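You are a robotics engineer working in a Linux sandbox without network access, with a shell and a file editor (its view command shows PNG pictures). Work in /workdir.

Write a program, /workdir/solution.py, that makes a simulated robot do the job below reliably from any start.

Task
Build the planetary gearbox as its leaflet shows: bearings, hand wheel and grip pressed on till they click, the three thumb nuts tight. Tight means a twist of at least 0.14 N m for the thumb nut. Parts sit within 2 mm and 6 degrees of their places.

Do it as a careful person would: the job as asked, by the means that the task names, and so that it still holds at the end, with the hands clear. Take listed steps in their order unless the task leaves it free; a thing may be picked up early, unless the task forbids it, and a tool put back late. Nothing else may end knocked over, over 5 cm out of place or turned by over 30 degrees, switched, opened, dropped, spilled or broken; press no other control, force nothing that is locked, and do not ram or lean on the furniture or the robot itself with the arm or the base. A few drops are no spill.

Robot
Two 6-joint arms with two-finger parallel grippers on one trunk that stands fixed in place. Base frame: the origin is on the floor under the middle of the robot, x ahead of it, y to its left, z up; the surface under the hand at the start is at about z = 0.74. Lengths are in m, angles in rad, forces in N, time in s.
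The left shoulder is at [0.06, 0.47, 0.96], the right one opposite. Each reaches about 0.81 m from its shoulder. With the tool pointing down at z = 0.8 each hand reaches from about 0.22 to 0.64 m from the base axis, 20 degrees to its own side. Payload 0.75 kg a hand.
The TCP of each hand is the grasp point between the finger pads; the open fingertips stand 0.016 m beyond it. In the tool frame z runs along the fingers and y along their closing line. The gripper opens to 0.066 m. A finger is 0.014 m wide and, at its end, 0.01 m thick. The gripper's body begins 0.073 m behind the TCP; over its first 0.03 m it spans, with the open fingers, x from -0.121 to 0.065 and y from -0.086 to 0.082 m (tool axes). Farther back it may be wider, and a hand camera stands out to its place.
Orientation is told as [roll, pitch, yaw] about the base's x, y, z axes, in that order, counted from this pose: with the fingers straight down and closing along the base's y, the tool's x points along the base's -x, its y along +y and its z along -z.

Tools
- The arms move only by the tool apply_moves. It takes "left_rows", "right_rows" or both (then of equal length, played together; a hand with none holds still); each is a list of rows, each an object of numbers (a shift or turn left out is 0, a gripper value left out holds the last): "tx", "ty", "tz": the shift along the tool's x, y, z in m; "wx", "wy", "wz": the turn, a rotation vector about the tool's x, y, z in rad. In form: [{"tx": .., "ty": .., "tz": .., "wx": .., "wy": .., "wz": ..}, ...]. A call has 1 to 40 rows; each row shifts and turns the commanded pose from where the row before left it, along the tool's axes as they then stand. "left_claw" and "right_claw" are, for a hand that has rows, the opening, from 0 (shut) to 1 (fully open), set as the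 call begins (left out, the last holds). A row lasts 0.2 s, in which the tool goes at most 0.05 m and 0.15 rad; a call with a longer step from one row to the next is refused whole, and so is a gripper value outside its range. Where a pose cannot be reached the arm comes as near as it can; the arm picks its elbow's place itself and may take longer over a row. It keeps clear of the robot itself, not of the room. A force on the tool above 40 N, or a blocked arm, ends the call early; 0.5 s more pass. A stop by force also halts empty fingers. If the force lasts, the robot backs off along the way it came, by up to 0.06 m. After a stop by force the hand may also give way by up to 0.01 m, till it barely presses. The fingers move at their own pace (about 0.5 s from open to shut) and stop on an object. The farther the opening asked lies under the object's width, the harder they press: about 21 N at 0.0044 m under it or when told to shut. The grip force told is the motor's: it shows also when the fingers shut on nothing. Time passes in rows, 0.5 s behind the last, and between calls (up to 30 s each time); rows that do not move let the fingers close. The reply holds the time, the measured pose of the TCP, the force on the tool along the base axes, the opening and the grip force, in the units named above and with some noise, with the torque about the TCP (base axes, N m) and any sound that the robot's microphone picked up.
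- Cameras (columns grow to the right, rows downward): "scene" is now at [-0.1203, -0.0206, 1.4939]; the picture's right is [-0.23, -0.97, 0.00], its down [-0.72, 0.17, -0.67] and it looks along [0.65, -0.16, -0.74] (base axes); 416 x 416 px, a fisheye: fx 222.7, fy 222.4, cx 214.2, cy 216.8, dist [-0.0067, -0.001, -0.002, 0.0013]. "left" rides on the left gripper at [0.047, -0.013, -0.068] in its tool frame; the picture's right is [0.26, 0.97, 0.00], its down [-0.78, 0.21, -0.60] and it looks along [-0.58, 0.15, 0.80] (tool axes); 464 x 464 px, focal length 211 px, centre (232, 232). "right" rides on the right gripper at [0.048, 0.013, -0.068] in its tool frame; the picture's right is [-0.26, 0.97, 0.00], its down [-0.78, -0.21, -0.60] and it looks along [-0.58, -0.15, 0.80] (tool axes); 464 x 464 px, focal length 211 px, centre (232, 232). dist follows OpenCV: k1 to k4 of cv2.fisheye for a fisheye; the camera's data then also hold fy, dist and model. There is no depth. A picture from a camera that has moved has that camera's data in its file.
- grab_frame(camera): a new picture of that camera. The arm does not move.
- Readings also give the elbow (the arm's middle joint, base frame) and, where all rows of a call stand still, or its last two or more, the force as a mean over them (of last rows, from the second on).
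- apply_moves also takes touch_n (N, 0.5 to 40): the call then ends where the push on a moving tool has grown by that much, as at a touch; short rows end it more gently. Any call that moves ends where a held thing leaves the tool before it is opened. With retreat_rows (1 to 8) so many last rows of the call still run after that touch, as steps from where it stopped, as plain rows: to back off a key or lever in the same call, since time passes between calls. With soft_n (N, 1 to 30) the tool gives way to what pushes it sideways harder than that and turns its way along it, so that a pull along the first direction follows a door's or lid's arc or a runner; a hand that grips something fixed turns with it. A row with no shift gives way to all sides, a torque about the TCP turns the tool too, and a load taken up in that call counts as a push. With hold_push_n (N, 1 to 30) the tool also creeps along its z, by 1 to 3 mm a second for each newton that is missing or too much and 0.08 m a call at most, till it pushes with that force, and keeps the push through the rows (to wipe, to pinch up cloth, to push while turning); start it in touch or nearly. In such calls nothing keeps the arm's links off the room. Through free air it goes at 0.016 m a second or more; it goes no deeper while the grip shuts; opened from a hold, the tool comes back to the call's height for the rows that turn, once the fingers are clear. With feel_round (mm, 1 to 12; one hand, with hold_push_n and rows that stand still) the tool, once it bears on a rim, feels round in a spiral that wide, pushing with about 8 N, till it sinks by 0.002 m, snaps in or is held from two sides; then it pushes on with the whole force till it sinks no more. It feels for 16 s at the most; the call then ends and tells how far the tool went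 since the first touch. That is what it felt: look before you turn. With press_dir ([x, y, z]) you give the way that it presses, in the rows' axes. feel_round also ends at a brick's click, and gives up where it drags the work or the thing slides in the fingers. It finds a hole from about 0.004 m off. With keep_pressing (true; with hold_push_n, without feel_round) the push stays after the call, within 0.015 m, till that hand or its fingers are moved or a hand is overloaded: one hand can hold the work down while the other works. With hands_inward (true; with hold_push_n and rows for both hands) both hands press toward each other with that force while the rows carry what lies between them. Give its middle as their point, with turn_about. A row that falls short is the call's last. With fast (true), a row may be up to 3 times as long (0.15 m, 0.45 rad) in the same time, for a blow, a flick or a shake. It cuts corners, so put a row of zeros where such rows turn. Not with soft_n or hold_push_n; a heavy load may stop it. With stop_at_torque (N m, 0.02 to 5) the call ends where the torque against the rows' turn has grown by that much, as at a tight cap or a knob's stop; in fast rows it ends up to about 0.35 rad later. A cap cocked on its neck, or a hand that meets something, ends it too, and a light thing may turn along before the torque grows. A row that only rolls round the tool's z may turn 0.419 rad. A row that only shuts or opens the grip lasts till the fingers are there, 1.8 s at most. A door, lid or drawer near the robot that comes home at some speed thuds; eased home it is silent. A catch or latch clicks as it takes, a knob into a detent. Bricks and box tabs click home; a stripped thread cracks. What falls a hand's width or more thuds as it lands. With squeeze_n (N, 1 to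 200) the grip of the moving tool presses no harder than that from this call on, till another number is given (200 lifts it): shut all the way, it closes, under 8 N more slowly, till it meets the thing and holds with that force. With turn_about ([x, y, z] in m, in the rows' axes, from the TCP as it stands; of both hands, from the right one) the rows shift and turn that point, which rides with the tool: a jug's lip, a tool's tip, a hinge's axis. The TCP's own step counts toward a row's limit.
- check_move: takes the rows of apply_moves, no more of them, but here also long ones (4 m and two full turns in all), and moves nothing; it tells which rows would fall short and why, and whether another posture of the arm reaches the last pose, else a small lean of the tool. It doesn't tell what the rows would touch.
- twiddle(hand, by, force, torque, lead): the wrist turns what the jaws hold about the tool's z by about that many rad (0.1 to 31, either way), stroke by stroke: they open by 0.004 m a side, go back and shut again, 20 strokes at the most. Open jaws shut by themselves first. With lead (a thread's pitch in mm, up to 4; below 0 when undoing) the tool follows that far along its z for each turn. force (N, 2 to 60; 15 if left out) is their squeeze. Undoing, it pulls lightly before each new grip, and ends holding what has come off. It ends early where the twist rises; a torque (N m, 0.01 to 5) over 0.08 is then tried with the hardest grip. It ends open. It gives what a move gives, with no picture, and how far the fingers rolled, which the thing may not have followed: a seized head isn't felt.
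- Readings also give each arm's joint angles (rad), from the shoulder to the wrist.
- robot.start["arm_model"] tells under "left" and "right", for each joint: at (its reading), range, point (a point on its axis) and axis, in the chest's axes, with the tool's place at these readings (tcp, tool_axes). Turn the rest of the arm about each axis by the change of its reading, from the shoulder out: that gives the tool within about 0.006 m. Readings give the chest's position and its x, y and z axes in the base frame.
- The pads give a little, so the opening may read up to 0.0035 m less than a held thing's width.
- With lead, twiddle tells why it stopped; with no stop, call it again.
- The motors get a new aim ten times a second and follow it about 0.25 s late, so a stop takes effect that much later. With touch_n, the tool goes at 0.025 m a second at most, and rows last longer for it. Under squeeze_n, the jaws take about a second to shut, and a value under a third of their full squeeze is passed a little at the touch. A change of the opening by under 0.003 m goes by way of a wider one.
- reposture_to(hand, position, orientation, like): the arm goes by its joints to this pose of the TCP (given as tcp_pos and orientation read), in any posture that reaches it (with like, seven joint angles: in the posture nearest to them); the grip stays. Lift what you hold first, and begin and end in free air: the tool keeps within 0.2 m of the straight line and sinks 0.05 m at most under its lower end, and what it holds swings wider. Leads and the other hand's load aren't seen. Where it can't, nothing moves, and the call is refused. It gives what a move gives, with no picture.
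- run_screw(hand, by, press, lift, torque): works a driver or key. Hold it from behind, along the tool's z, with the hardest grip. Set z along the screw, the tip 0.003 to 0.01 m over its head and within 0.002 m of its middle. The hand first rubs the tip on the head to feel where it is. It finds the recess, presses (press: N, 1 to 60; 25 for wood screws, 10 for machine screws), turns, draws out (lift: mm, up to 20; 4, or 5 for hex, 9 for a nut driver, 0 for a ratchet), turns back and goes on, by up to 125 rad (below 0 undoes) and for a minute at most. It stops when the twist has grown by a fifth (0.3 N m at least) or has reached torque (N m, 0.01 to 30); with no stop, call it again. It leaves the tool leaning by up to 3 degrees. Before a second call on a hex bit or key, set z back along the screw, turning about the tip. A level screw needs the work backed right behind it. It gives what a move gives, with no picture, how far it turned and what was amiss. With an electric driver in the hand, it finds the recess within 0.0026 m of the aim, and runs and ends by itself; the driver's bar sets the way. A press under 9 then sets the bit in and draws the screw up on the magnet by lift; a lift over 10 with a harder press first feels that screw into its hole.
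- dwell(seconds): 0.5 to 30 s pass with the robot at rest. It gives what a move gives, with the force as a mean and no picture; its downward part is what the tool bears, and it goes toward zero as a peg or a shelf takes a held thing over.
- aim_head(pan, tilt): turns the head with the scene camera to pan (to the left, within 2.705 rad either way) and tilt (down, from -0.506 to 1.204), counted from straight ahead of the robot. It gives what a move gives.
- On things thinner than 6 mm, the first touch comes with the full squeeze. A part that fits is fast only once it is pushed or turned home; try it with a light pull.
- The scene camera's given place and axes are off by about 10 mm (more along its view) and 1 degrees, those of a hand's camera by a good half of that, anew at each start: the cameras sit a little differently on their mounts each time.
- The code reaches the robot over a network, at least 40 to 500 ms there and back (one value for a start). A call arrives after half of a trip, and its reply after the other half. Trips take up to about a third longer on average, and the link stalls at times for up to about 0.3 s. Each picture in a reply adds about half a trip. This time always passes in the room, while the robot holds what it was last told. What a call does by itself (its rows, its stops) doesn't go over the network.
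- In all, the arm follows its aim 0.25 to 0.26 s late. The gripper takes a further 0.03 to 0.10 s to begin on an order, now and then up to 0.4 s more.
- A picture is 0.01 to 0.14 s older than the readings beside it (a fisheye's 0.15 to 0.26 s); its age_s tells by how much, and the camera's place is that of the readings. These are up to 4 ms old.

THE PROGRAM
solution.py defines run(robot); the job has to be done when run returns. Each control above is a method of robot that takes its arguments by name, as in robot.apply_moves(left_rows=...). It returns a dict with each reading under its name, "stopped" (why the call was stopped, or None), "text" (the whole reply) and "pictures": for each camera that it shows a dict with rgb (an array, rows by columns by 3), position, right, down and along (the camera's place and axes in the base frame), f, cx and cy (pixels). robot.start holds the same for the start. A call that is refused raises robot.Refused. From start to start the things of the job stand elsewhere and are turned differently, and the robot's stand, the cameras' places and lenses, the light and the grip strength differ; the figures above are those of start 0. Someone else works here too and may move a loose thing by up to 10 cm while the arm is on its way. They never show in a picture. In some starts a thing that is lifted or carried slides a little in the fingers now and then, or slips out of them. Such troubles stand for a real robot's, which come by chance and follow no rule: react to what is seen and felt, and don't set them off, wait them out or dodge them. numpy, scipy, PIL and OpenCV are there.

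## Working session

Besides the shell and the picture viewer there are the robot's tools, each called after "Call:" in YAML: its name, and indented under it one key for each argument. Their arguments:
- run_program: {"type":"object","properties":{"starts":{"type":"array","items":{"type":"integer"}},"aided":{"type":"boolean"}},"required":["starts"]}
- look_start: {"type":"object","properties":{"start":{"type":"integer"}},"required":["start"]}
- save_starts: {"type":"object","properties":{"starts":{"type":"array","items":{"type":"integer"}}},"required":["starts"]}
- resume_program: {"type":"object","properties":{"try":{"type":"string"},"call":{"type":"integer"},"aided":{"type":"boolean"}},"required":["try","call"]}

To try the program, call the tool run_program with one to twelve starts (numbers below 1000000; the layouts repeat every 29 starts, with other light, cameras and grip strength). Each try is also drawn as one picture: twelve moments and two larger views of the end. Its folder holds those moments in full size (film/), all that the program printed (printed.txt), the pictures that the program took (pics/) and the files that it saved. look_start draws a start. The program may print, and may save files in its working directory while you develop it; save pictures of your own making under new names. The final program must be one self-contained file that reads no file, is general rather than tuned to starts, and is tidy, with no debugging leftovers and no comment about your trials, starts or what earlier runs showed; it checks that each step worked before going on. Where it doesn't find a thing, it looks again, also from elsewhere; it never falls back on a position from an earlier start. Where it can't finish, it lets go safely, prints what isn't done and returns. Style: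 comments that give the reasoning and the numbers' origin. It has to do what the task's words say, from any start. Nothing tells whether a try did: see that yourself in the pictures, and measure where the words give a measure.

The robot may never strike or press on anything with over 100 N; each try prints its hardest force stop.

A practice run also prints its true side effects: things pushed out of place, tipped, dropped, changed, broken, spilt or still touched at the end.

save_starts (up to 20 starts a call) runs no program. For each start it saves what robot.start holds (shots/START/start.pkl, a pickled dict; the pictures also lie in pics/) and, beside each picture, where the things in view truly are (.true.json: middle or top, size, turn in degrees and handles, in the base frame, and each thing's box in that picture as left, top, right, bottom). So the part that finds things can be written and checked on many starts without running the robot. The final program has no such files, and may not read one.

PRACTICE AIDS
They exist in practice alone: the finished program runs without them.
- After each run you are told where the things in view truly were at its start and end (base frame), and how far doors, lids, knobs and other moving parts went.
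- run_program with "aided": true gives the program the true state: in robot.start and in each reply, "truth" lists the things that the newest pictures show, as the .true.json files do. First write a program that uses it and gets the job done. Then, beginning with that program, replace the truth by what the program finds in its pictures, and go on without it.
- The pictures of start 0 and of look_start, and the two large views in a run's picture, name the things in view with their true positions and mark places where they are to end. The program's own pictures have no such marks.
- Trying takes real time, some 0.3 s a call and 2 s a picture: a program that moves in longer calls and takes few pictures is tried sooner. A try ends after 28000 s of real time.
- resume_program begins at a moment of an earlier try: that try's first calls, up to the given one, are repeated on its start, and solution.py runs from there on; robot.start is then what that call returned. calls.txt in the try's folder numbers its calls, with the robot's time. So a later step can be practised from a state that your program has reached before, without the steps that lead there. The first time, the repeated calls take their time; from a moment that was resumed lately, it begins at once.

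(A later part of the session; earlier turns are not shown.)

View /workdir/v/a.png

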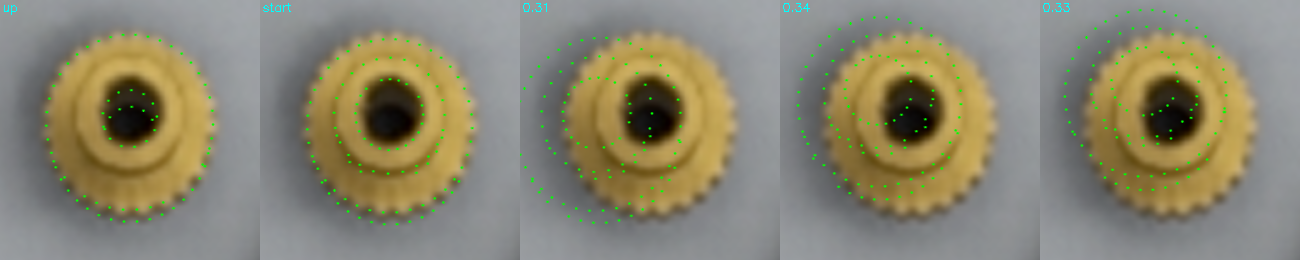

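```bash
cd /workdir && ls && wc -l src/*.py && cat src/d_shapes.py
```

```text
D.py
__pycache__
an1.py
an2.py
an3.py
an4.py
an5.py
an6.py
an7.py
basefit.py
basefit2.py
basep.npy
both.sh
cal019.pkl
crop.py
d2.py
d3.py
d4.py
d5.py
data.py
dev.py
dims.py
ed.py
ev.py
exp.py
exp2.py
final.py
fing.npz
fing.py
fing2.py
fing3.py
harness.py
kin.py
kinfit.py
lg.py
lib0.py
lib1.py
mk.sh
mock0.py
mock1.py
mock2.py
mock3.py
mont.py
ov.py
ov2.py
ovb.py
ovl.py
pics
plot.py
prof.py
rp.py
runs
shots
shots_view.py
shp.py
sm.py
sol018.py
solution.py
src
start0
t1.py
t2.py
t3.py
t_b.py
t_base.py
t_bear.py
t_c.py
t_far.py
t_fr.py
t_g.py
t_h.py
t_l.py
t_l2.py
t_loc.py
t_ls.py
t_lv.py
t_ly.py
t_m.py
t_n.py
t_nf.py
t_nl.py
t_p.py
t_post.py
t_pr.py
t_reach.py
t_reg.py
t_ring.py
t_sb.py
t_sl.py
t_sp.py
t_sp2.py
t_spot.py
t_su.py
t_sun.py
t_sun2.py
t_tamp.py
t_tr.py
t_v.py
t_yaw.py
t_yaw2.py
teeth_old.txt
tile.py
tomo.py
tr.py
tt.py
v
   153 src/a_geom.py
   276 src/b_arm.py
   260 src/c_vision.py
   198 src/d_shapes.py
   122 src/e_calib.py
   313 src/f_plan.py
   167 src/g_find.py
   653 src/h_job.py
  2142 total


# ---------------------------------------------------------------- the parts
# Sizes in mm, measured in close pictures. A part's origin is the middle of its foot, and z is its axis.

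TABLE, MAT = 0.740, 0.748
POSTS = polar(37.5, np.arange(3) * 2 * np.pi / 3)
CRANK = np.array([18.0, 0.0])  # the pin on the hand wheel
SQUARE = np.array([[1, 1], [-1, 1], [-1, -1], [1, -1], [1, 1]])
RED = np.array([0.7, -0.7, 0])


def base_shape():
    shape = Shape()
    shape.circle(75, 12, 120)
    shape.circle(75, 2, 60)
    shape.solid(75, 0, 12)
    for post in POSTS:
        shape.limb(3.95, 15, 59, 14, post)
        shape.circle(3, 61, 16, post)
        shape.solid(3.9, 12, 60, at=post)
    shape.circle(3.3, 19.6, 12)
    return shape


def sun_shape():
    shape = Shape()
    shape.circle(15.5, 14, 36)
    shape.solid(21, 0, 13)
    shape.limb(3.95, 16, 59, 14)
    shape.solid(3.9, 13, 61.5)
    shape.solid(2.8, 61.5, 68)
    return shape


def planet_shape():
    shape = Shape()
    shape.circle(15.5, 14, 36)
    shape.circle(11.3, 13.2, 36)
    shape.circle(11.2, 8, 24)
    shape.circle(5.1, 8, 24)
    shape.circle(15.5, 0, 36)
    shape.circle(5.1, 0, 24)
    shape.solid(21, 0, 13.2, 11.3)
    shape.solid(15, 0, 8, 5.1)
    return shape


def bearing_shape():
    """Steel mirrors its surroundings; only the red seal has edges that keep their place."""
    shape = Shape()
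    shape.circle(8.95, 7, 36, colour=-RED)
    shape.circle(5.9, 7, 24, colour=RED)
    shape.circle(8.95, 0, 36, colour=-RED)
    shape.circle(5.9, 0, 24, colour=RED)
    shape.solid(11, 0, 7, 4.2)
    return shape


def ring_shape():
    shape = Shape()
    shape.circle(68.2, 14, 180)
    shape.circle(68.2, 0, 120)
    shape.solid(68.2, 0, 14, 54)
    return shape


def spacer_shape():
    """The black spacer is darker than whatever lies beside it."""
    shape = Shape()
    shape.limb(7, 0.5, 15.5, 12, colour=BRIGHT)
    for z in (0, 16):
        shape.circle(7, z, 32)
        shape.circle(4.5, z, 22)
    shape.solid(7, 0, 16, 4.5)
    return shape


def carrier_shape():
    shape = Shape()
    shape.tube(15.5, 11.3, 10, 36)
    shape.circle(5, 4, 14)
    shape.solid(15.5, 0, 4, 5)
    for post in POSTS:
        shape.tube(10.5, 4.4, 10, 28, post)
        along = post / 37.5
        for across in (7.5 * along[::-1] * [-1, 1], 7.5 * along[::-1] * [1, -1]):
            for z in (0, 10):
                shape.outline([[*along * 15 + across, z], [*along * 29 + across, z]], 6)
        for out in (19, 22, 25, 28):
            shape.solid(7.2, 0, 10, at=along * out)
    return shape


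def nut_shape():
    """A knurled disc on a boss, in which the bore begins wider."""
    shape = Shape()
    shape.tube(8, 0, 4.5, 24)
    shape.tube(12.2, 4, 14, 40, low=4.5)
    shape.circle(4.9, 0, 24, colour=BRIGHT)
    return shape


def wheel_shape():
    shape = Shape()
    shape.circle(27.1, 10, 64, colour=-RED)
    shape.circle(27.1, 0, 64, colour=-RED)
    shape.solid(27.1, 0, 10)
    shape.outline(np.c_[2.9 * SQUARE, np.full(5, 10)], 4, RED)
    shape.limb(3.9, 14, 21, 6, CRANK, RED)
    shape.circle(3.5, 21.7, 16, CRANK, RED)
    shape.solid(3.5, 10, 21.5, at=CRANK)
    return shape


def grip_shape():
    """A cylinder with a rounded top and a hole in its foot."""
    shape = Shape()
    shape.tube(8, 0, 22.5, 32)
    shape.circle(6.2, 25, 24)
    shape.solid(6.2, 22, 25)
    shape.circle(4.2, 0, 20, colour=BRIGHT)
    return shape


class Kind:
    """A sort of part: its outer radius and height, how wide it is where it is held, and how high up that is.

    period: the turn after which it fits again, 0 if any will do. falls: the tilts at which it lies when it has
    fallen over. perch: how high it waits on a peg. straddle: the opening with which the fingertips press on it."""

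    def __init__(self, name, count, colour, shape, radius, height, width, level, straddle, period=0.0, falls=(),
                 perch=0):
        self.name, self.count, self.colour, self.shape = name, count, colour, shape
        self.radius, self.height, self.width, self.level = radius * MM, height * MM, width * MM, level * MM
        self.straddle, self.period, self.falls, self.perch = straddle * MM, period, falls, perch * MM


SIDE, HEAD = np.pi / 2, np.pi
SUN = Kind("sun gear", 1, "white", sun_shape(), 21, 68, 8, 52, 0, falls=(1.85,))
PLANET = Kind("planet gear", 3, "gold", planet_shape(), 21, 14, 42, 8, 24, falls=(SIDE, HEAD))
BEARING = Kind("ball bearing", 4, "seal", bearing_shape(), 11, 7, 22, 5, 11.5, falls=(SIDE,), perch=6)
RING = Kind("ring gear", 1, "teal", ring_shape(), 68, 14, 14, 10, 0)
SPACER = Kind("spacer", 4, "black", spacer_shape(), 7, 16, 14, 9, 10, falls=(SIDE,))
CARRIER = Kind("carrier", 1, "blue", carrier_shape(), 48, 10, 15, 7, 23, 2 * np.pi / 3, (HEAD,))
NUT = Kind("thumb nut", 3, "gold", nut_shape(), 12.5, 14, 25, 9.5, 12, falls=(0.7, SIDE, HEAD))
WHEEL = Kind("hand wheel", 1, "red", wheel_shape(), 27, 10, 54, 7, 12)
GRIP = Kind("grip", 1, "white", grip_shape(), 8, 25, 16, 14, 0, falls=(SIDE, HEAD))
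KINDS = SUN, PLANET, BEARING, RING, SPACER, CARRIER, NUT, WHEEL, GRIP
BASE = base_shape()


class Part:
    """A part at a pose; the score (1 at most) tells how well it showed in a picture taken from that distance."""

    def __init__(self, kind, pose, score=1.0, distance=0.0):
        self.kind, self.pose, self.score, self.distance = kind, pose, score, distance

    @property
    def middle(self):
        return carry(self.pose, UP * min(self.kind.height, 0.025) / 2)

    def overlaps(self, other):
        return np.linalg.norm((self.middle - other.middle)[:2]) < 0.012 or any(
            b.kind.shape.distance(carry(inv(b.pose), a.middle)) < 0.6 * min(a.kind.radius, 0.02)
            for a, b in ((self, other), (other, self)))


class Seat(Part):
    """A part's place on the base, and the way there.

    Built from heights of the part's foot over the mat (mm): where it ends, where it meets a pin, where it meets
    teeth or a square (with so many to a turn) that it has to be turned to, and where the fingers let it go."""

    def __init__(self, kind, at, foot, pins, teeth, count, release, click):
        super().__init__(kind, shift(*np.r_[at, foot] * MM))
        self.gates = [((height - foot) * MM, height in pins) for height in pins + teeth]
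        self.entry, self.release = self.gates[0][0], (release - foot) * MM
        self.pitch, self.click = count and 2 * np.pi / count, click
        self.steepest = 0.32 if kind is NUT else 0.5  # the hand's lean; a nut is turned about the hand's own axis


def leaflet():
    """The seats in the leaflet's order. Each part rests on the one before; the posts end at 61 mm, the sun's shaft
    at 80. A bearing's pocket has no room for the fingers."""
    middle, posts = [(0, 0)], list(POSTS)
    return [Seat(kind, at, *way) for kind, places, *way in (
        (SUN, middle, 12, [19.6], [], 0, 12, False),
        (PLANET, posts, 12, [61], [26, 20], 15, 13, False),
        (BEARING, posts, 20, [61], [], 0, 27, True),
        (RING, middle, 12, [], [26, 22], 45, 14, False),
        (SPACER, posts, 27, [61], [], 0, 30, False),
        (CARRIER, middle, 43, [80, 61], [], 0, 46, False),
        (BEARING, middle, 47, [80], [], 0, 54, True),
        (NUT, posts, 53, [61], [], 0, 53, False),
        (SPACER, middle, 54, [80], [], 0, 58, False),
        (WHEEL, middle, 70, [], [80], 4, 74, True),
        (GRIP, middle, 80, [92], [], 0, 86, True)) for at in places]
```

```bash
cd /workdir && cat src/c_vision.py
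```

```text
# ---------------------------------------------------------------- pictures and the fit of a shape to their edges

FOCAL, CENTRE, SIZE = 210.9, 231.5, 464  # hand cameras; the centre counted from the first pixel's middle


def pixels(points):
    """Where points given in a hand camera's frame appear."""
    return points[..., :2] / np.maximum(points[..., 2:], 0.004) * FOCAL + CENTRE


def sample(image, uv):
    uv = np.asarray(uv, np.float32)
    flat = uv.reshape(1, -1, 2) if uv.ndim < 3 else uv
    values = cv2.remap(image, flat[..., 0], flat[..., 1], cv2.INTER_LINEAR)
    return values.reshape(uv.shape[:-1] + image.shape[2:])


ANY = np.zeros(3)


class Shape:
    """Edge points of a thing, with upright solid or hollow cylinders that stand for its bulk. Built in mm.

    An edge may name a mix of red, green and blue that rises across it, outward for a circle."""

    def __init__(self):
        self.marks = np.zeros((0, 3, 3))  # for each edge point: its place, its tangent and its colour
        self.limbs, self.solids = [], []

    def add(self, points, tangents, colour):
        self.marks = np.vstack([self.marks, np.stack(np.broadcast_arrays(points * MM, tangents, colour), 1)])

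    def outline(self, corners, n, colour=ANY):
        for a, b in zip(np.array(corners), np.array(corners)[1:]):
            self.add(a + np.outer((np.arange(n) + 0.5) / n, b - a), (b - a) / np.linalg.norm(b - a), colour)

    def circle(self, radius, z, n, at=(0, 0), colour=ANY):
        angle = np.arange(n) * 2 * np.pi / n
        self.add(np.c_[polar(radius, angle) + at, np.full(n, z)], np.c_[polar(1, angle + np.pi / 2), np.zeros(n)],
                 colour)

    def limb(self, radius, low, high, n, at=(0, 0), colour=ANY):
        """The two lines along which a cylinder's side turns away from the eye."""
        heights = low + (high - low) * (np.arange(n) + 0.5) / n
        self.limbs.append((np.array(at) * MM, radius * MM, heights * MM, colour))

    def solid(self, radius, low, high, bore=0, at=(0, 0)):
        self.solids.append(np.array([*at, low, high, radius, bore]) * MM)

    def tube(self, radius, bore, high, n, at=(0, 0), low=0):
        for z in (low, high):
            self.circle(radius, z, n, at)
            if bore:
                self.circle(bore, z, max(12, int(n * bore / radius)), at)
        self.limb(radius, low + 0.5, high - 0.5, int(high - low) // 2, at)
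        self.solid(radius, low, high, bore, at)

    def join(self, other, X, edges):
        """Take in the bulk, and perhaps the edge points, of another shape that stands upright at X."""
        for x, y, low, high, radius, bore in other.solids:
            x, y, z = carry(X, np.array([x, y, 0]))
            self.solids.append(np.array([x, y, low + z, high + z, radius, bore]))
        if edges:
            self.add(carry(X, other.marks[:, 0]) / MM, other.marks[:, 1] @ X[:3, :3].T, other.marks[:, 2])

    def distance(self, points):
        """How far points are from the bulk; below zero inside."""
        x, y, low, high, radius, bore = np.array(self.solids).T
        out, z = np.hypot(points[..., :1] - x, points[..., 1:2] - y), points[..., 2:]
        return np.maximum(np.maximum(out - radius, np.where(bore > 0, bore - out, -1)),
                          np.maximum(z - high, low - z)).min(-1)

    def edges(self, eye):
        marks = [self.marks]
        for at, radius, heights, colour in self.limbs:
            spread = np.arccos(min(1.0, radius / np.linalg.norm(eye[:2] - at)))
            for side in (-1, 1):
                foot = np.r_[at + polar(radius, heading(eye[:2] - at) + side * spread), 0]
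                marks.append(np.stack(np.broadcast_arrays(foot + np.outer(heights, UP), -side * UP, colour), 1))
        return np.vstack(marks)

    def hides(self, points, eye):
        """Which points' rays to the eye pass through a solid (shrunk by 0.1 mm, to spare its own edges)."""
        if not self.solids:
            return np.zeros(len(points), bool)
        x, y, low, high, radius, bore = np.array(self.solids).T
        ray = (eye - points)[:, :, None] + 1e-9
        ends = (low + 0.1 * MM - points[:, 2:]) / ray[:, 2], (high - 0.1 * MM - points[:, 2:]) / ray[:, 2]
        enter, leave = np.clip(np.minimum(*ends), 0, 1), np.clip(np.maximum(*ends), 0, 1)
        x, y = points[:, :1] - x, points[:, 1:2] - y
        closest = np.clip(-(x * ray[:, 0] + y * ray[:, 1]) / (ray[:, 0] ** 2 + ray[:, 1] ** 2), enter, leave)
        first, least, last = (np.hypot(x + t * ray[:, 0], y + t * ray[:, 1]) for t in (enter, closest, leave))
        return ((leave > enter) & (least < radius - 0.05 * MM) & (np.maximum(first, last) > bore + 0.05 * MM)).any(1)


def lattice(reach, step, axes):
    """Shifts on a regular grid along these axes (rows)."""
    steps = np.arange(-round(reach / step), round(reach / step) + 1) * step
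    return np.stack(np.meshgrid(*[steps] * len(axes)), -1).reshape(-1, len(axes)) @ axes


class Fit:
    """A fitted pose and the information that the picture gave about it. share: how many of the edge points agree
    with the picture. support: the strength of those that do, less a little for each of the others."""

    def __init__(self, pose, information, share, support):
        self.pose, self.information, self.share, self.support = pose, information, share, support


class Picture:
    """A hand camera's picture, with the camera's pose and a mask of what the fingers cover."""

    def __init__(self, rgb, camera, covered):
        self.rgb, self.camera, self.covered = rgb, camera, covered
        self.smooth = cv2.GaussianBlur(rgb.astype(np.float32), (0, 0), 0.6)
        self.slope = [cv2.Scharr(self.smooth, -1, *order) / 32 for order in ((1, 0), (0, 1))]

    def project(self, points):
        return pixels(carry(inv(self.camera), points))

    def clear(self, uv):
        index = np.clip(np.round(uv).astype(int), 0, SIZE - 1)
        return (np.abs(uv - CENTRE) < CENTRE - 4).all(-1) & (self.covered[index[..., 1], index[..., 0]] == 0)

    def trace(self, X, points, tangents):
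        """The pixels of a shape's edge points and the edges' normals there."""
        uv = self.project(carry(X, points))
        along = self.project(carry(X, points + 0.1 * MM * tangents)) - uv
        along /= np.linalg.norm(along, axis=1, keepdims=True) + 1e-12
        return uv, np.c_[-along[:, 1], along[:, 0]]

    def marks(self, shape, X, others):
        """The marks of a shape at X that neither it nor the others (shape, pose) hide. Where several crowd into
        two pixels, as on a circle seen edge on, one stands for them all."""
        eye = self.camera[:3, 3]
        marks = shape.edges(carry(inv(X), eye))
        for other, Y in ((shape, X), *others):
            marks = marks[~other.hides(carry(inv(Y) @ X, marks[:, 0]), carry(inv(Y), eye))]
        cells = np.round(self.project(carry(X, marks[:, 0])) / 2) @ [1, SIZE]
        return marks[np.unique(cells, return_index=True)[1]]

    def visible(self, shape, X, others=()):
        marks = self.marks(shape, X, others)
        return marks[self.clear(self.project(carry(X, marks[:, 0])))].transpose(1, 0, 2)

    def contrast(self, uv, normals, colours):
        """How much the picture changes per pixel across edges at these places."""
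        change = sample(self.slope[0], uv) * normals[..., :1] + sample(self.slope[1], uv) * normals[..., 1:]
        return np.where(colours.any(-1), (change * colours).sum(-1), np.sqrt(np.square(change).mean(-1)))

    def search(self, shape, poses, shifts, keep, others=()):
        """Try every pose at every shift, and return the few that have the most contrast under their edges."""
        scores = []
        for X in poses:
            points, tangents, colours = self.marks(shape, X, others).transpose(1, 0, 2)
            if not len(points):
                scores.append(np.zeros(len(shifts)))
                continue
            uv = self.project(carry(X, points) + shifts[:, None])
            size, clear = self.contrast(uv, self.trace(X, points, tangents)[1], colours), self.clear(uv)
            scores.append((clear * (size / (np.abs(size) + 6) - 0.3)).sum(1))  # 0.3: what chance gives
        scores, found = np.array(scores), []
        for _ in range(keep):
            pose, best = np.unravel_index(scores.argmax(), scores.shape)
            scores[pose, np.linalg.norm(shifts - shifts[best], axis=1) < 3 * MM] = -np.inf
            found.append(shift(*shifts[best]) @ poses[pose])
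        return found

    def seek(self, uv, normals, colours, reach):
        """The offset to the likeliest edge along each normal, and its weight (0 where there is none)."""
        steps = np.arange(-reach - 1, reach + 1.1, 0.5)
        path = uv[:, None] + steps[:, None] * normals[:, None]
        size = self.contrast(path, normals[:, None], colours[:, None])
        inner = size[:, 2:-2]
        peak = (inner >= size[:, 1:-3]) & (inner > size[:, 3:-1]) & (inner > 2.5)  # 2.5: above the grain
        score = peak * inner / (np.abs(inner) + 12) * np.exp(-0.5 * (steps[2:-2] / (0.55 * reach)) ** 2)
        best, row = score.argmax(1) + 2, np.arange(len(uv))
        before, top, after = size[row, best - 2], size[row, best], size[row, best + 2]
        fine = np.clip(0.5 * (before - after) / np.minimum(before - 2 * top + after, -1e-6), -0.6, 0.6)
        return steps[best] + fine, np.where(score.max(1) > 0, top / (np.abs(top) + 12), 0)

    def fit(self, shape, X, trust, reaches=(6, 4, 3, 2, 2), others=(), guess=None):
        """Draw the shape from X onto the picture's edges; trust is the information behind guess (X if None)."""
        guess = X if guess is None else guess
        for reach in reaches:
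            points, tangents, colours = self.visible(shape, X, others)
            if len(points) < 8:
                return Fit(X, np.zeros((6, 6)), 0.0, -np.inf)
            uv, normals = self.trace(X, points, tangents)
            offset, strength = self.seek(uv, normals, colours, reach)
            found = uv + offset[:, None] * normals
            for _ in range(3):
                uv, normals = self.trace(X, points, tangents)
                miss = ((found - uv) * normals).sum(1)
                J = self.sensitivity(X, points, normals)
                weight = strength / (1 + (miss / (0.28 * reach)) ** 2) / 0.4 ** 2  # an edge is good to 0.4 px
                information = J.T @ (J * weight[:, None])
                X = nudge(X, np.linalg.solve(information + trust, J.T @ (weight * miss) + trust @ gap(guess, X)))
        agree = (np.abs(miss) < 0.8) & (strength > 0)
        return Fit(X, information, agree.mean(), np.where(agree, strength, -0.25).sum())

    def sensitivity(self, X, points, normals):
        """How far each edge point's pixel moves along its normal for each part of a nudge of X."""
        world = carry(X, points)
        local = carry(inv(self.camera), world)
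        push = np.c_[normals, -(normals * local[:, :2]).sum(1) / local[:, 2]] * FOCAL / local[:, 2:]
        push = push @ self.camera[:3, :3].T
        return np.c_[np.cross(world - X[:3, 3], push), push]


# ---------------------------------------------------------------- the fingers as their camera sees them
# Measured in pictures at several openings: the tip is an edge from x = -0.7 to 9.3 mm at z = 16 mm, and the
# two outlines that show run back from its ends with these slopes.

TIP_NEAR, TIP_FAR = np.array([9.3, 0.5, 16]), np.array([-0.7, 0, 16])
RUN_NEAR, RUN_FAR = np.array([0.1674, 0.519, -1]), np.array([-0.3612, 0.0984, -1])
BRIGHT = np.ones(3) / 3


def finger_shape(width):
    shape = Shape()
    for side in (-1, 1):
        mirror, half = np.array([1, side, 1]), np.array([0, width / MM / 2, 0])
        for a, b, n in ((TIP_NEAR + 0.2 * (TIP_FAR - TIP_NEAR), TIP_NEAR + 0.8 * (TIP_FAR - TIP_NEAR), 4),
                        (TIP_FAR + 2 * RUN_FAR, TIP_FAR + 46 * RUN_FAR, 24),
                        (TIP_NEAR + 19 * RUN_NEAR, TIP_NEAR + 2 * RUN_NEAR, 14)):
            shape.outline([(end + half) * mirror for end in (a, b)[::side]], n, BRIGHT)
    return shape


def finger_mask(mount, width, margin=3):
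    blade = [TIP_NEAR, TIP_FAR, TIP_FAR + 70 * RUN_FAR, TIP_NEAR + 50 * RUN_NEAR, (17.6, 3, -34), (-26, 40, -54)]
    root = [(16, 3, -22), (16, 22, -16), (17, 45, -30), (19, 50, -54), (19, 4, -54), (-26, 50, -54), (-26, 7, -54)]
    mask = np.zeros((SIZE, SIZE), np.uint8)
    for side in (-1, 1):
        for corners in (blade, root):
            corners = (np.array(corners) * MM + [0, width / 2, 0]) * [1, side, 1]
            cv2.fillConvexPoly(mask, cv2.convexHull(np.round(pixels(carry(inv(mount), corners))).astype(np.int32)), 1)
    return cv2.dilate(mask, np.ones((2 * margin + 1,) * 2, np.uint8))


def sight_fingers(rgb, mount, width):
    """The tool's pose in a picture whose camera is put at the given mount, which may be 15 mm off.

    The fingers have windows with edges much like their outline. Only beside the outline is it bright, and
    several guesses are followed up, of which the one that agrees best wins."""
    picture, shape = Picture(rgb, mount, np.zeros((SIZE, SIZE), np.uint8)), finger_shape(width)
    grey = np.sqrt(cv2.GaussianBlur(picture.smooth.mean(2), (0, 0), 1.5) + 1)
    shifts = np.mgrid[-15:15.1:1.5, -15:15.1:1.5, -15:15.1:1.5].reshape(3, -1).T * MM
    normals = picture.trace(np.eye(4), shape.marks[:, 0], shape.marks[:, 1])[1]
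    uv = picture.project(shape.marks[:, 0] + shifts[:, None])
    score, fits = (sample(grey, uv + 4 * normals) - sample(grey, uv - 4 * normals)).sum(1), []
    for _ in range(16):
        best = shifts[score.argmax()]
        score[np.linalg.norm(shifts - best, axis=1) < 3.1 * MM] = -np.inf
        fits.append(picture.fit(shape, shift(*best), weights(0.012, 0.012, 0.012, 0.01, 0.01, 0.01), (8, 5, 3, 2),
                                guess=np.eye(4)))
    return max(fits, key=lambda fit: fit.share)
```

```bash
cd /workdir && cat src/g_find.py && cat t_nf.py && cat t_nl.py
```

```text
# ---------------------------------------------------------------- finding the mat and the parts

TABLE_TINT = np.array([0.09, -0.06, 0.12])  # the grey table beside the tan mat, as tint() tells them


def find_mat(shots, base):
    """The rectangle that holds the most of the colour that lies round the base."""
    out = np.linalg.norm(GROUND - base[:2, 3], axis=2)
    votes, views = np.zeros(out.shape), np.full(out.shape, 0.1)
    for group in shots:  # each camera has its own colour cast
        maps = (overhead(arm.picture(*shot), MAT) for arm, *shot in group)
        maps = [(logs[..., 0] - logs[..., 2], seen) for logs, seen in maps]
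        tan = np.median(np.concatenate([warm[seen & (out > 0.085) & (out < 0.105)] for warm, seen in maps]))
        for warm, seen in maps:
            votes += seen * np.clip(1 + 2 * (warm - tan) / (TABLE_TINT[2] - TABLE_TINT[1]), -1, 1)
            views += seen
    found, offsets = [], np.dstack(np.mgrid[-70:71, -130:131]) * 2 * CELL
    for yaw in np.arange(-0.2, 0.2, 0.006):
        inside = (np.abs(offsets @ turn(2, yaw)[:2, :2]) < MAT_SIZE / 2).all(2)
        score = correlate((votes / views)[::2, ::2], inside / inside.sum())
        found.append((score.max(), yaw, GROUND[::2, ::2][np.unravel_index(score.argmax(), score.shape)]))
    _, yaw, middle = max(found, key=lambda rectangle: rectangle[0])
    return shift(*middle, MAT) @ turn(2, yaw)


class Survey:
    """A picture laid on the plane of the parts' middles and sorted by colour."""

    HEIGHT = MAT + 6 * MM

    def __init__(self, picture, bench):
        self.eye, self.bench = picture.camera[:3, 3], bench
        logs, seen = overhead(picture, self.HEIGHT)
        below = self.onto(np.dstack([GROUND, np.full(seen.shape, self.HEIGHT)]), MAT)
        self.inside = bench.inside(np.dstack([below, np.zeros(seen.shape)]))
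        self.seen = seen & bench.region & ~self.paint(bench.gearbox, bench.base, 4 * MM)
        ground = self.seen & (self.inside > -0.03)
        tints = tint(logs)
        plain = tints - (self.inside < 0)[..., None] * TABLE_TINT
        usual = np.median(plain[ground][::5], axis=0) if ground.any() else np.zeros(3)
        # The light falls unevenly, so brightness counts from the middle value within 45 mm.
        coarse = np.where(self.seen, plain[..., 0] - usual[0], 0)[::4, ::4]
        local = cv2.medianBlur(np.clip(128 + 100 * coarse, 78, 178).astype(np.uint8), 15) / 100 - 1.28
        light = plain[..., 0] - usual[0] - cv2.resize(local, seen.shape[::-1])
        _, red, blue = (tints - usual).transpose(2, 0, 1)
        on_mat = self.inside > 3 * MM
        grey = (np.abs(red + 0.06) < 0.12) & (np.abs(blue - 0.11) < 0.12) & (blue - red > 0.11 * on_mat)
        seal = ((red > 0.17) & (blue > -0.1)).astype(np.uint8)
        # Each limit lies about midway between the part's colour and the nearest other, as the pictures show them.
        masks = {
            "gold": (blue < -0.3) | (blue < -0.1) & (light > 0.35),
            "red": (red > 0.45) & (blue > -0.15),
            "seal": cv2.dilate(cv2.morphologyEx(seal, cv2.MORPH_CLOSE, np.ones((9, 9))), np.ones((3, 3))) > 0,
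            "teal": (red < -0.35) & (blue < -0.55 * red),
            "blue": (red < -0.12) & (blue > 0.28) & (blue > -0.55 * red),
            "black": (light < np.select([~on_mat, grey], [-0.35, -0.2], -0.6)) & (blue > -0.1) & (np.abs(red) < 0.25),
            "white": grey & ((light > 0.2) | on_mat & (light > -0.15))}
        # The mat's side, its shadow and the floor beyond the table are dark bands along the mat, over 60 mm long.
        ends = (np.round(20 + np.outer((-20, 20), axis)).astype(int).tolist() for axis in bench.mat[1::-1, :2].T)
        self.bands = np.any([cv2.morphologyEx((masks["black"] & seen).view(np.uint8), cv2.MORPH_OPEN,
                                              cv2.line(np.zeros((41, 41), np.uint8), *pair, 1)) for pair in ends], 0)
        masks["black"] &= ~self.bands
        self.masks = {colour: mask & self.seen for colour, mask in masks.items()}

    def onto(self, points, height):
        """Where the rays to these points meet a level plane."""
        return self.eye[:2] + (points - self.eye)[..., :2] * (height - self.eye[2]) / (points - self.eye)[..., 2:]

    def paint(self, shape, X, margin=0.0, corner=(0, 0), size=GROUND.shape[:2]):
        """The cells that a shape at X covers, in a window of the plane."""
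        def fill(circles, value):
            cells = (self.onto(carry(X, circles), self.HEIGHT) - GROUND[0, 0]) / CELL - corner
            cv2.fillConvexPoly(mask, cv2.convexHull(np.round(8 * cells[:, ::-1]).astype(np.int32)), value, shift=3)

        mask, circle = np.zeros(size, np.uint8), np.c_[polar(1, YAWS[::2]), np.zeros(18)]
        for x, y, low, high, radius, bore in shape.solids:
            fill(np.vstack([circle * (radius + margin - CELL / 2) + [x, y, z] for z in (low, high)]), 1)
            if shape is RING.shape:  # only the ring's bore is wide enough to show the ground
                fill(circle * bore + [x, y, (low + high) / 2], 0)
        return mask > 0

    def match(self, kind, X, reach):
        """Slide a part's silhouette by up to that many cells: its colour should fill it and end at it. Returns the
        best agreement (1 at most), the pose there, and the share of the silhouette that the picture shows."""
        half = int((kind.radius + 0.8 * kind.height) / CELL) + 6
        middle = np.round((self.onto(X[:3, 3], self.HEIGHT) - GROUND[0, 0]) / CELL).astype(int)
        body = self.paint(kind.shape, X, corner=middle - half, size=(2 * half + 1,) * 2)
        out = cv2.distanceTransform((~body).view(np.uint8), cv2.DIST_L2, 3)
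        rim = (out > 1.5) & (out < 5.5)
        window = np.float32([[1, 0, half + reach - middle[1]], [0, 1, half + reach - middle[0]]])
        colour, seen, bands = (cv2.warpAffine(mask.view(np.uint8), window, (2 * (half + reach) + 1,) * 2, flags=0)
                               for mask in (self.masks[kind.colour], self.seen, self.bands))
        fill, edge = (np.float32(area / (area.sum() + 1)) for area in (body, rim))
        score = cv2.matchTemplate(np.float32(np.where(seen, colour, 0.3)), fill - 1.5 * edge, cv2.TM_CCORR)
        if kind is SPACER:  # a dark band may hide a piece of it
            score += 0.5 * cv2.matchTemplate(np.float32(bands & seen), fill, cv2.TM_CCORR)
        i, j = np.unravel_index(score.argmax(), score.shape)
        shown = (seen[i:i + len(body), j:j + len(body)] * body).sum() / (body.sum() + 1)
        return score[i, j], shift((i - reach) * CELL, (j - reach) * CELL) @ X, shown

    def patches(self, kind):
        """The middles of the few patches of a kind's colour that are most nearly of its size."""
        cells = int((kind.radius + 0.016) / (2 * CELL))
        out = np.hypot(*np.mgrid[-cells:cells + 1, -cells:cells + 1]) * 2 * CELL - kind.radius
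        disc, rim = out < 0, (out > 6 * MM) & (out < 15 * MM)
        mask = cv2.blur(self.masks[kind.colour].astype(np.float32), (3, 3))[::2, ::2]
        score = correlate(mask, disc / disc.sum() - 1.5 * rim / rim.sum())
        for _ in range(kind.count + 3):
            point = GROUND[::2, ::2][np.unravel_index(score.argmax(), score.shape)]
            if score.max() < (0.1 if kind.radius > 0.04 else 0.25):  # ring and carrier fill a third of their disc
                break
            score[np.square(GROUND[::2, ::2] - point).sum(2) < (kind.radius + 8 * MM) ** 2] = 0
            yield point

    def parts(self, kinds):
        """The parts that the picture seems to show."""
        found = []
        for kind in kinds:
            for point in self.patches(kind):
                tries = [self.match(kind, X, 4 + int(kind.radius / 0.005))
                         for X in self.bench.attitudes(kind, point, coarse=True)]
                score, X, _ = max(tries, key=lambda guess: guess[0] - 0.05 * (tilt(guess[1]) > 1))
                score, X, _ = self.match(kind, self.bench.settle(kind, X), 3)
                found.append(Part(kind, X, score, np.linalg.norm(X[:3, 3] - self.eye)))
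        return found


def note(picture, bench):
    """Bring the loose parts and the bare ground up to date with a picture; the nearer picture counts."""
    survey, fitted = Survey(picture, bench), [seat.kind for seat in bench.fitted]
    parts = survey.parts([kind for kind in KINDS if fitted.count(kind) < kind.count])
    for part in bench.loose:
        score, X, shown = survey.match(part.kind, part.pose, 8)
        distance = np.linalg.norm(X[:3, 3] - survey.eye)
        if shown > 0.9 and (distance < part.distance + 0.02 or score < 0.1 and distance < 0.3):
            part = Part(part.kind, X, score, distance)
        parts.append(part)
    bench.loose = []
    for part in sorted(parts, key=lambda part: -part.score):
        # Bits of a large part look like small ones, so a doubtful small part leaves room for a larger.
        taken = [other for other in bench.loose if other.score > 0.8 or other.kind.radius >= part.kind.radius]
        taken += [mirage for mirage in bench.mirages if mirage.kind is part.kind and part.score < 0.8]
        wanted = part.score > 0.35 and sum(other.kind is part.kind for other in bench.loose) < part.kind.count + 3
        if wanted and not any(part.overlaps(other) for other in taken):
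            bench.loose.append(part)
    near = survey.seen & (np.square(GROUND - survey.eye[:2]).sum(2) < 0.22 ** 2)
    clutter = cv2.morphologyEx(np.any(list(survey.masks.values()), 0).view(np.uint8), cv2.MORPH_OPEN, np.ones((2, 2)))
    for part in bench.loose:
        if part.score > 0.7:
            clutter[survey.paint(part.kind.shape, part.pose, 3 * MM)] = 0
    bench.clutter[near] = clutter[near]


def locate(picture, part, bench):
    """Fit a part that lies within 6 mm of where it was thought to be, however it rests."""
    kind, others = part.kind, bench.things(part.middle, 0.06, part)
    poses, fits = bench.attitudes(kind, part.middle), []
    for low, high in ((-1, 0.01), (0.01, 1), (1, 3), (3, 4)):  # level, leaning, on its side, on its head
        group = [X for X in poses if low < tilt(X) <= high]
        for X in picture.search(kind.shape, group, lattice(6 * MM, 1 * MM, LEVEL), 3, others) if group else ():
            sway = 0.08 if high == 1 else 0.01
            trust = weights(sway, sway, 0.1, 3 * MM, 3 * MM, 2 * MM + kind.perch)
            fits.append(picture.fit(kind.shape, bench.settle(kind, X), trust, (4, 3, 2, 2), others))
    # Parts mostly stand level, so a picture has to speak clearly for anything else.
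    return max(fits, key=lambda fit: fit.support * (1 - 0.1 * (tilt(fit.pose) > 0.09) - 0.1 * (tilt(fit.pose) > 2.6)))
from D import *
p,b,C,F,T=replay('025_start62',1191); U=F[-1][4]; ims=[]
def show(X,t):
    uv=p.project(carry(X,p.visible(NUT.shape,X)[0])); im,M=crop(p.rgb,p.project(Part(NUT,U).middle),26,260); dots(im,M,uv); ims.append(label(im,t))
H=[X for X in b.attitudes(NUT,Part(NUT,U).middle) if tilt(X)>3]; print(H[0].round(4),U.round(4),p.camera[:3,3]); show(U,'up'); show(H[0],'start')
for Y in p.search(NUT.shape,H,lattice(.006,.001,LEVEL),3):
    f=p.fit(NUT.shape,Y,weights(.01,.01,.1,.003,.003,.002),(4,3,2,2)); print(Y[:3,3],f.pose[:3,3].round(4),f.share,f.support); show(f.pose,'%.2f'%f.share)
sheet(ims,5)
"""locate on logged pictures, by group: t_nl.py kind runs..."""
from D import *
import sys
from multiprocessing import Pool
def one(a):
    d,n=a; cv2.setNumThreads(1); p,b,C,F,T=replay(d,n); f=[f for f in F if f[1]=='locate'][0]; kind={k.name:k for k in KINDS}[f[3]]
    part=min([q for q in b.loose if q.kind is kind]+[Part(kind,raised(f[4],.02))],key=lambda q:np.linalg.norm(q.middle-Part(kind,f[4]).middle))
    mid=Part(kind,f[4]).middle; others=b.things(mid,.06,part); poses=b.attitudes(kind,mid+[.001,-.001,0]); o=''
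    for low, high in ((-1, 0.01), (0.01, 1), (1, 3), (3, 4)):
        group=[X for X in poses if low<tilt(X)<=high]; fits=[]
        for X in p.search(kind.shape,group,lattice(6*MM,MM,LEVEL),3,others) if group else ():
            sway=.08 if high==1 else .01
            fits.append((p.fit(kind.shape,b.settle(kind,X),weights(sway,sway,.1,3*MM,3*MM,2*MM+kind.perch),(4,3,2,2),others),X))
        if fits: g,X=max(fits,key=lambda g:g[0].support); o+=' | %3.0f>%3.0f %.2f %4.1f'%(np.degrees(tilt(X)),np.degrees(tilt(g.pose)),g.share,g.support)
    return '%s:%d was t%.0f %.2f in%.0f'%(d[1:3]+'_'+d[9:],n,np.degrees(tilt(f[4])),f[5],b.inside(mid)*1e3)+o
if __name__=='__main__':
    jobs=[]
    for r in sys.argv[2:]:
        for f in sorted(glob.glob(f'runs/{r}_start*/fits.pkl')):
            jobs+=sorted({(f.split('/')[1],g[0][0]) for g in pickle.load(open(f,'rb'))[0] if g[1]=='locate' and g[3]==sys.argv[1] and g[5]>.6})
    with Pool(2) as P:
        for l in P.imap(one,jobs,3): print(l)
```

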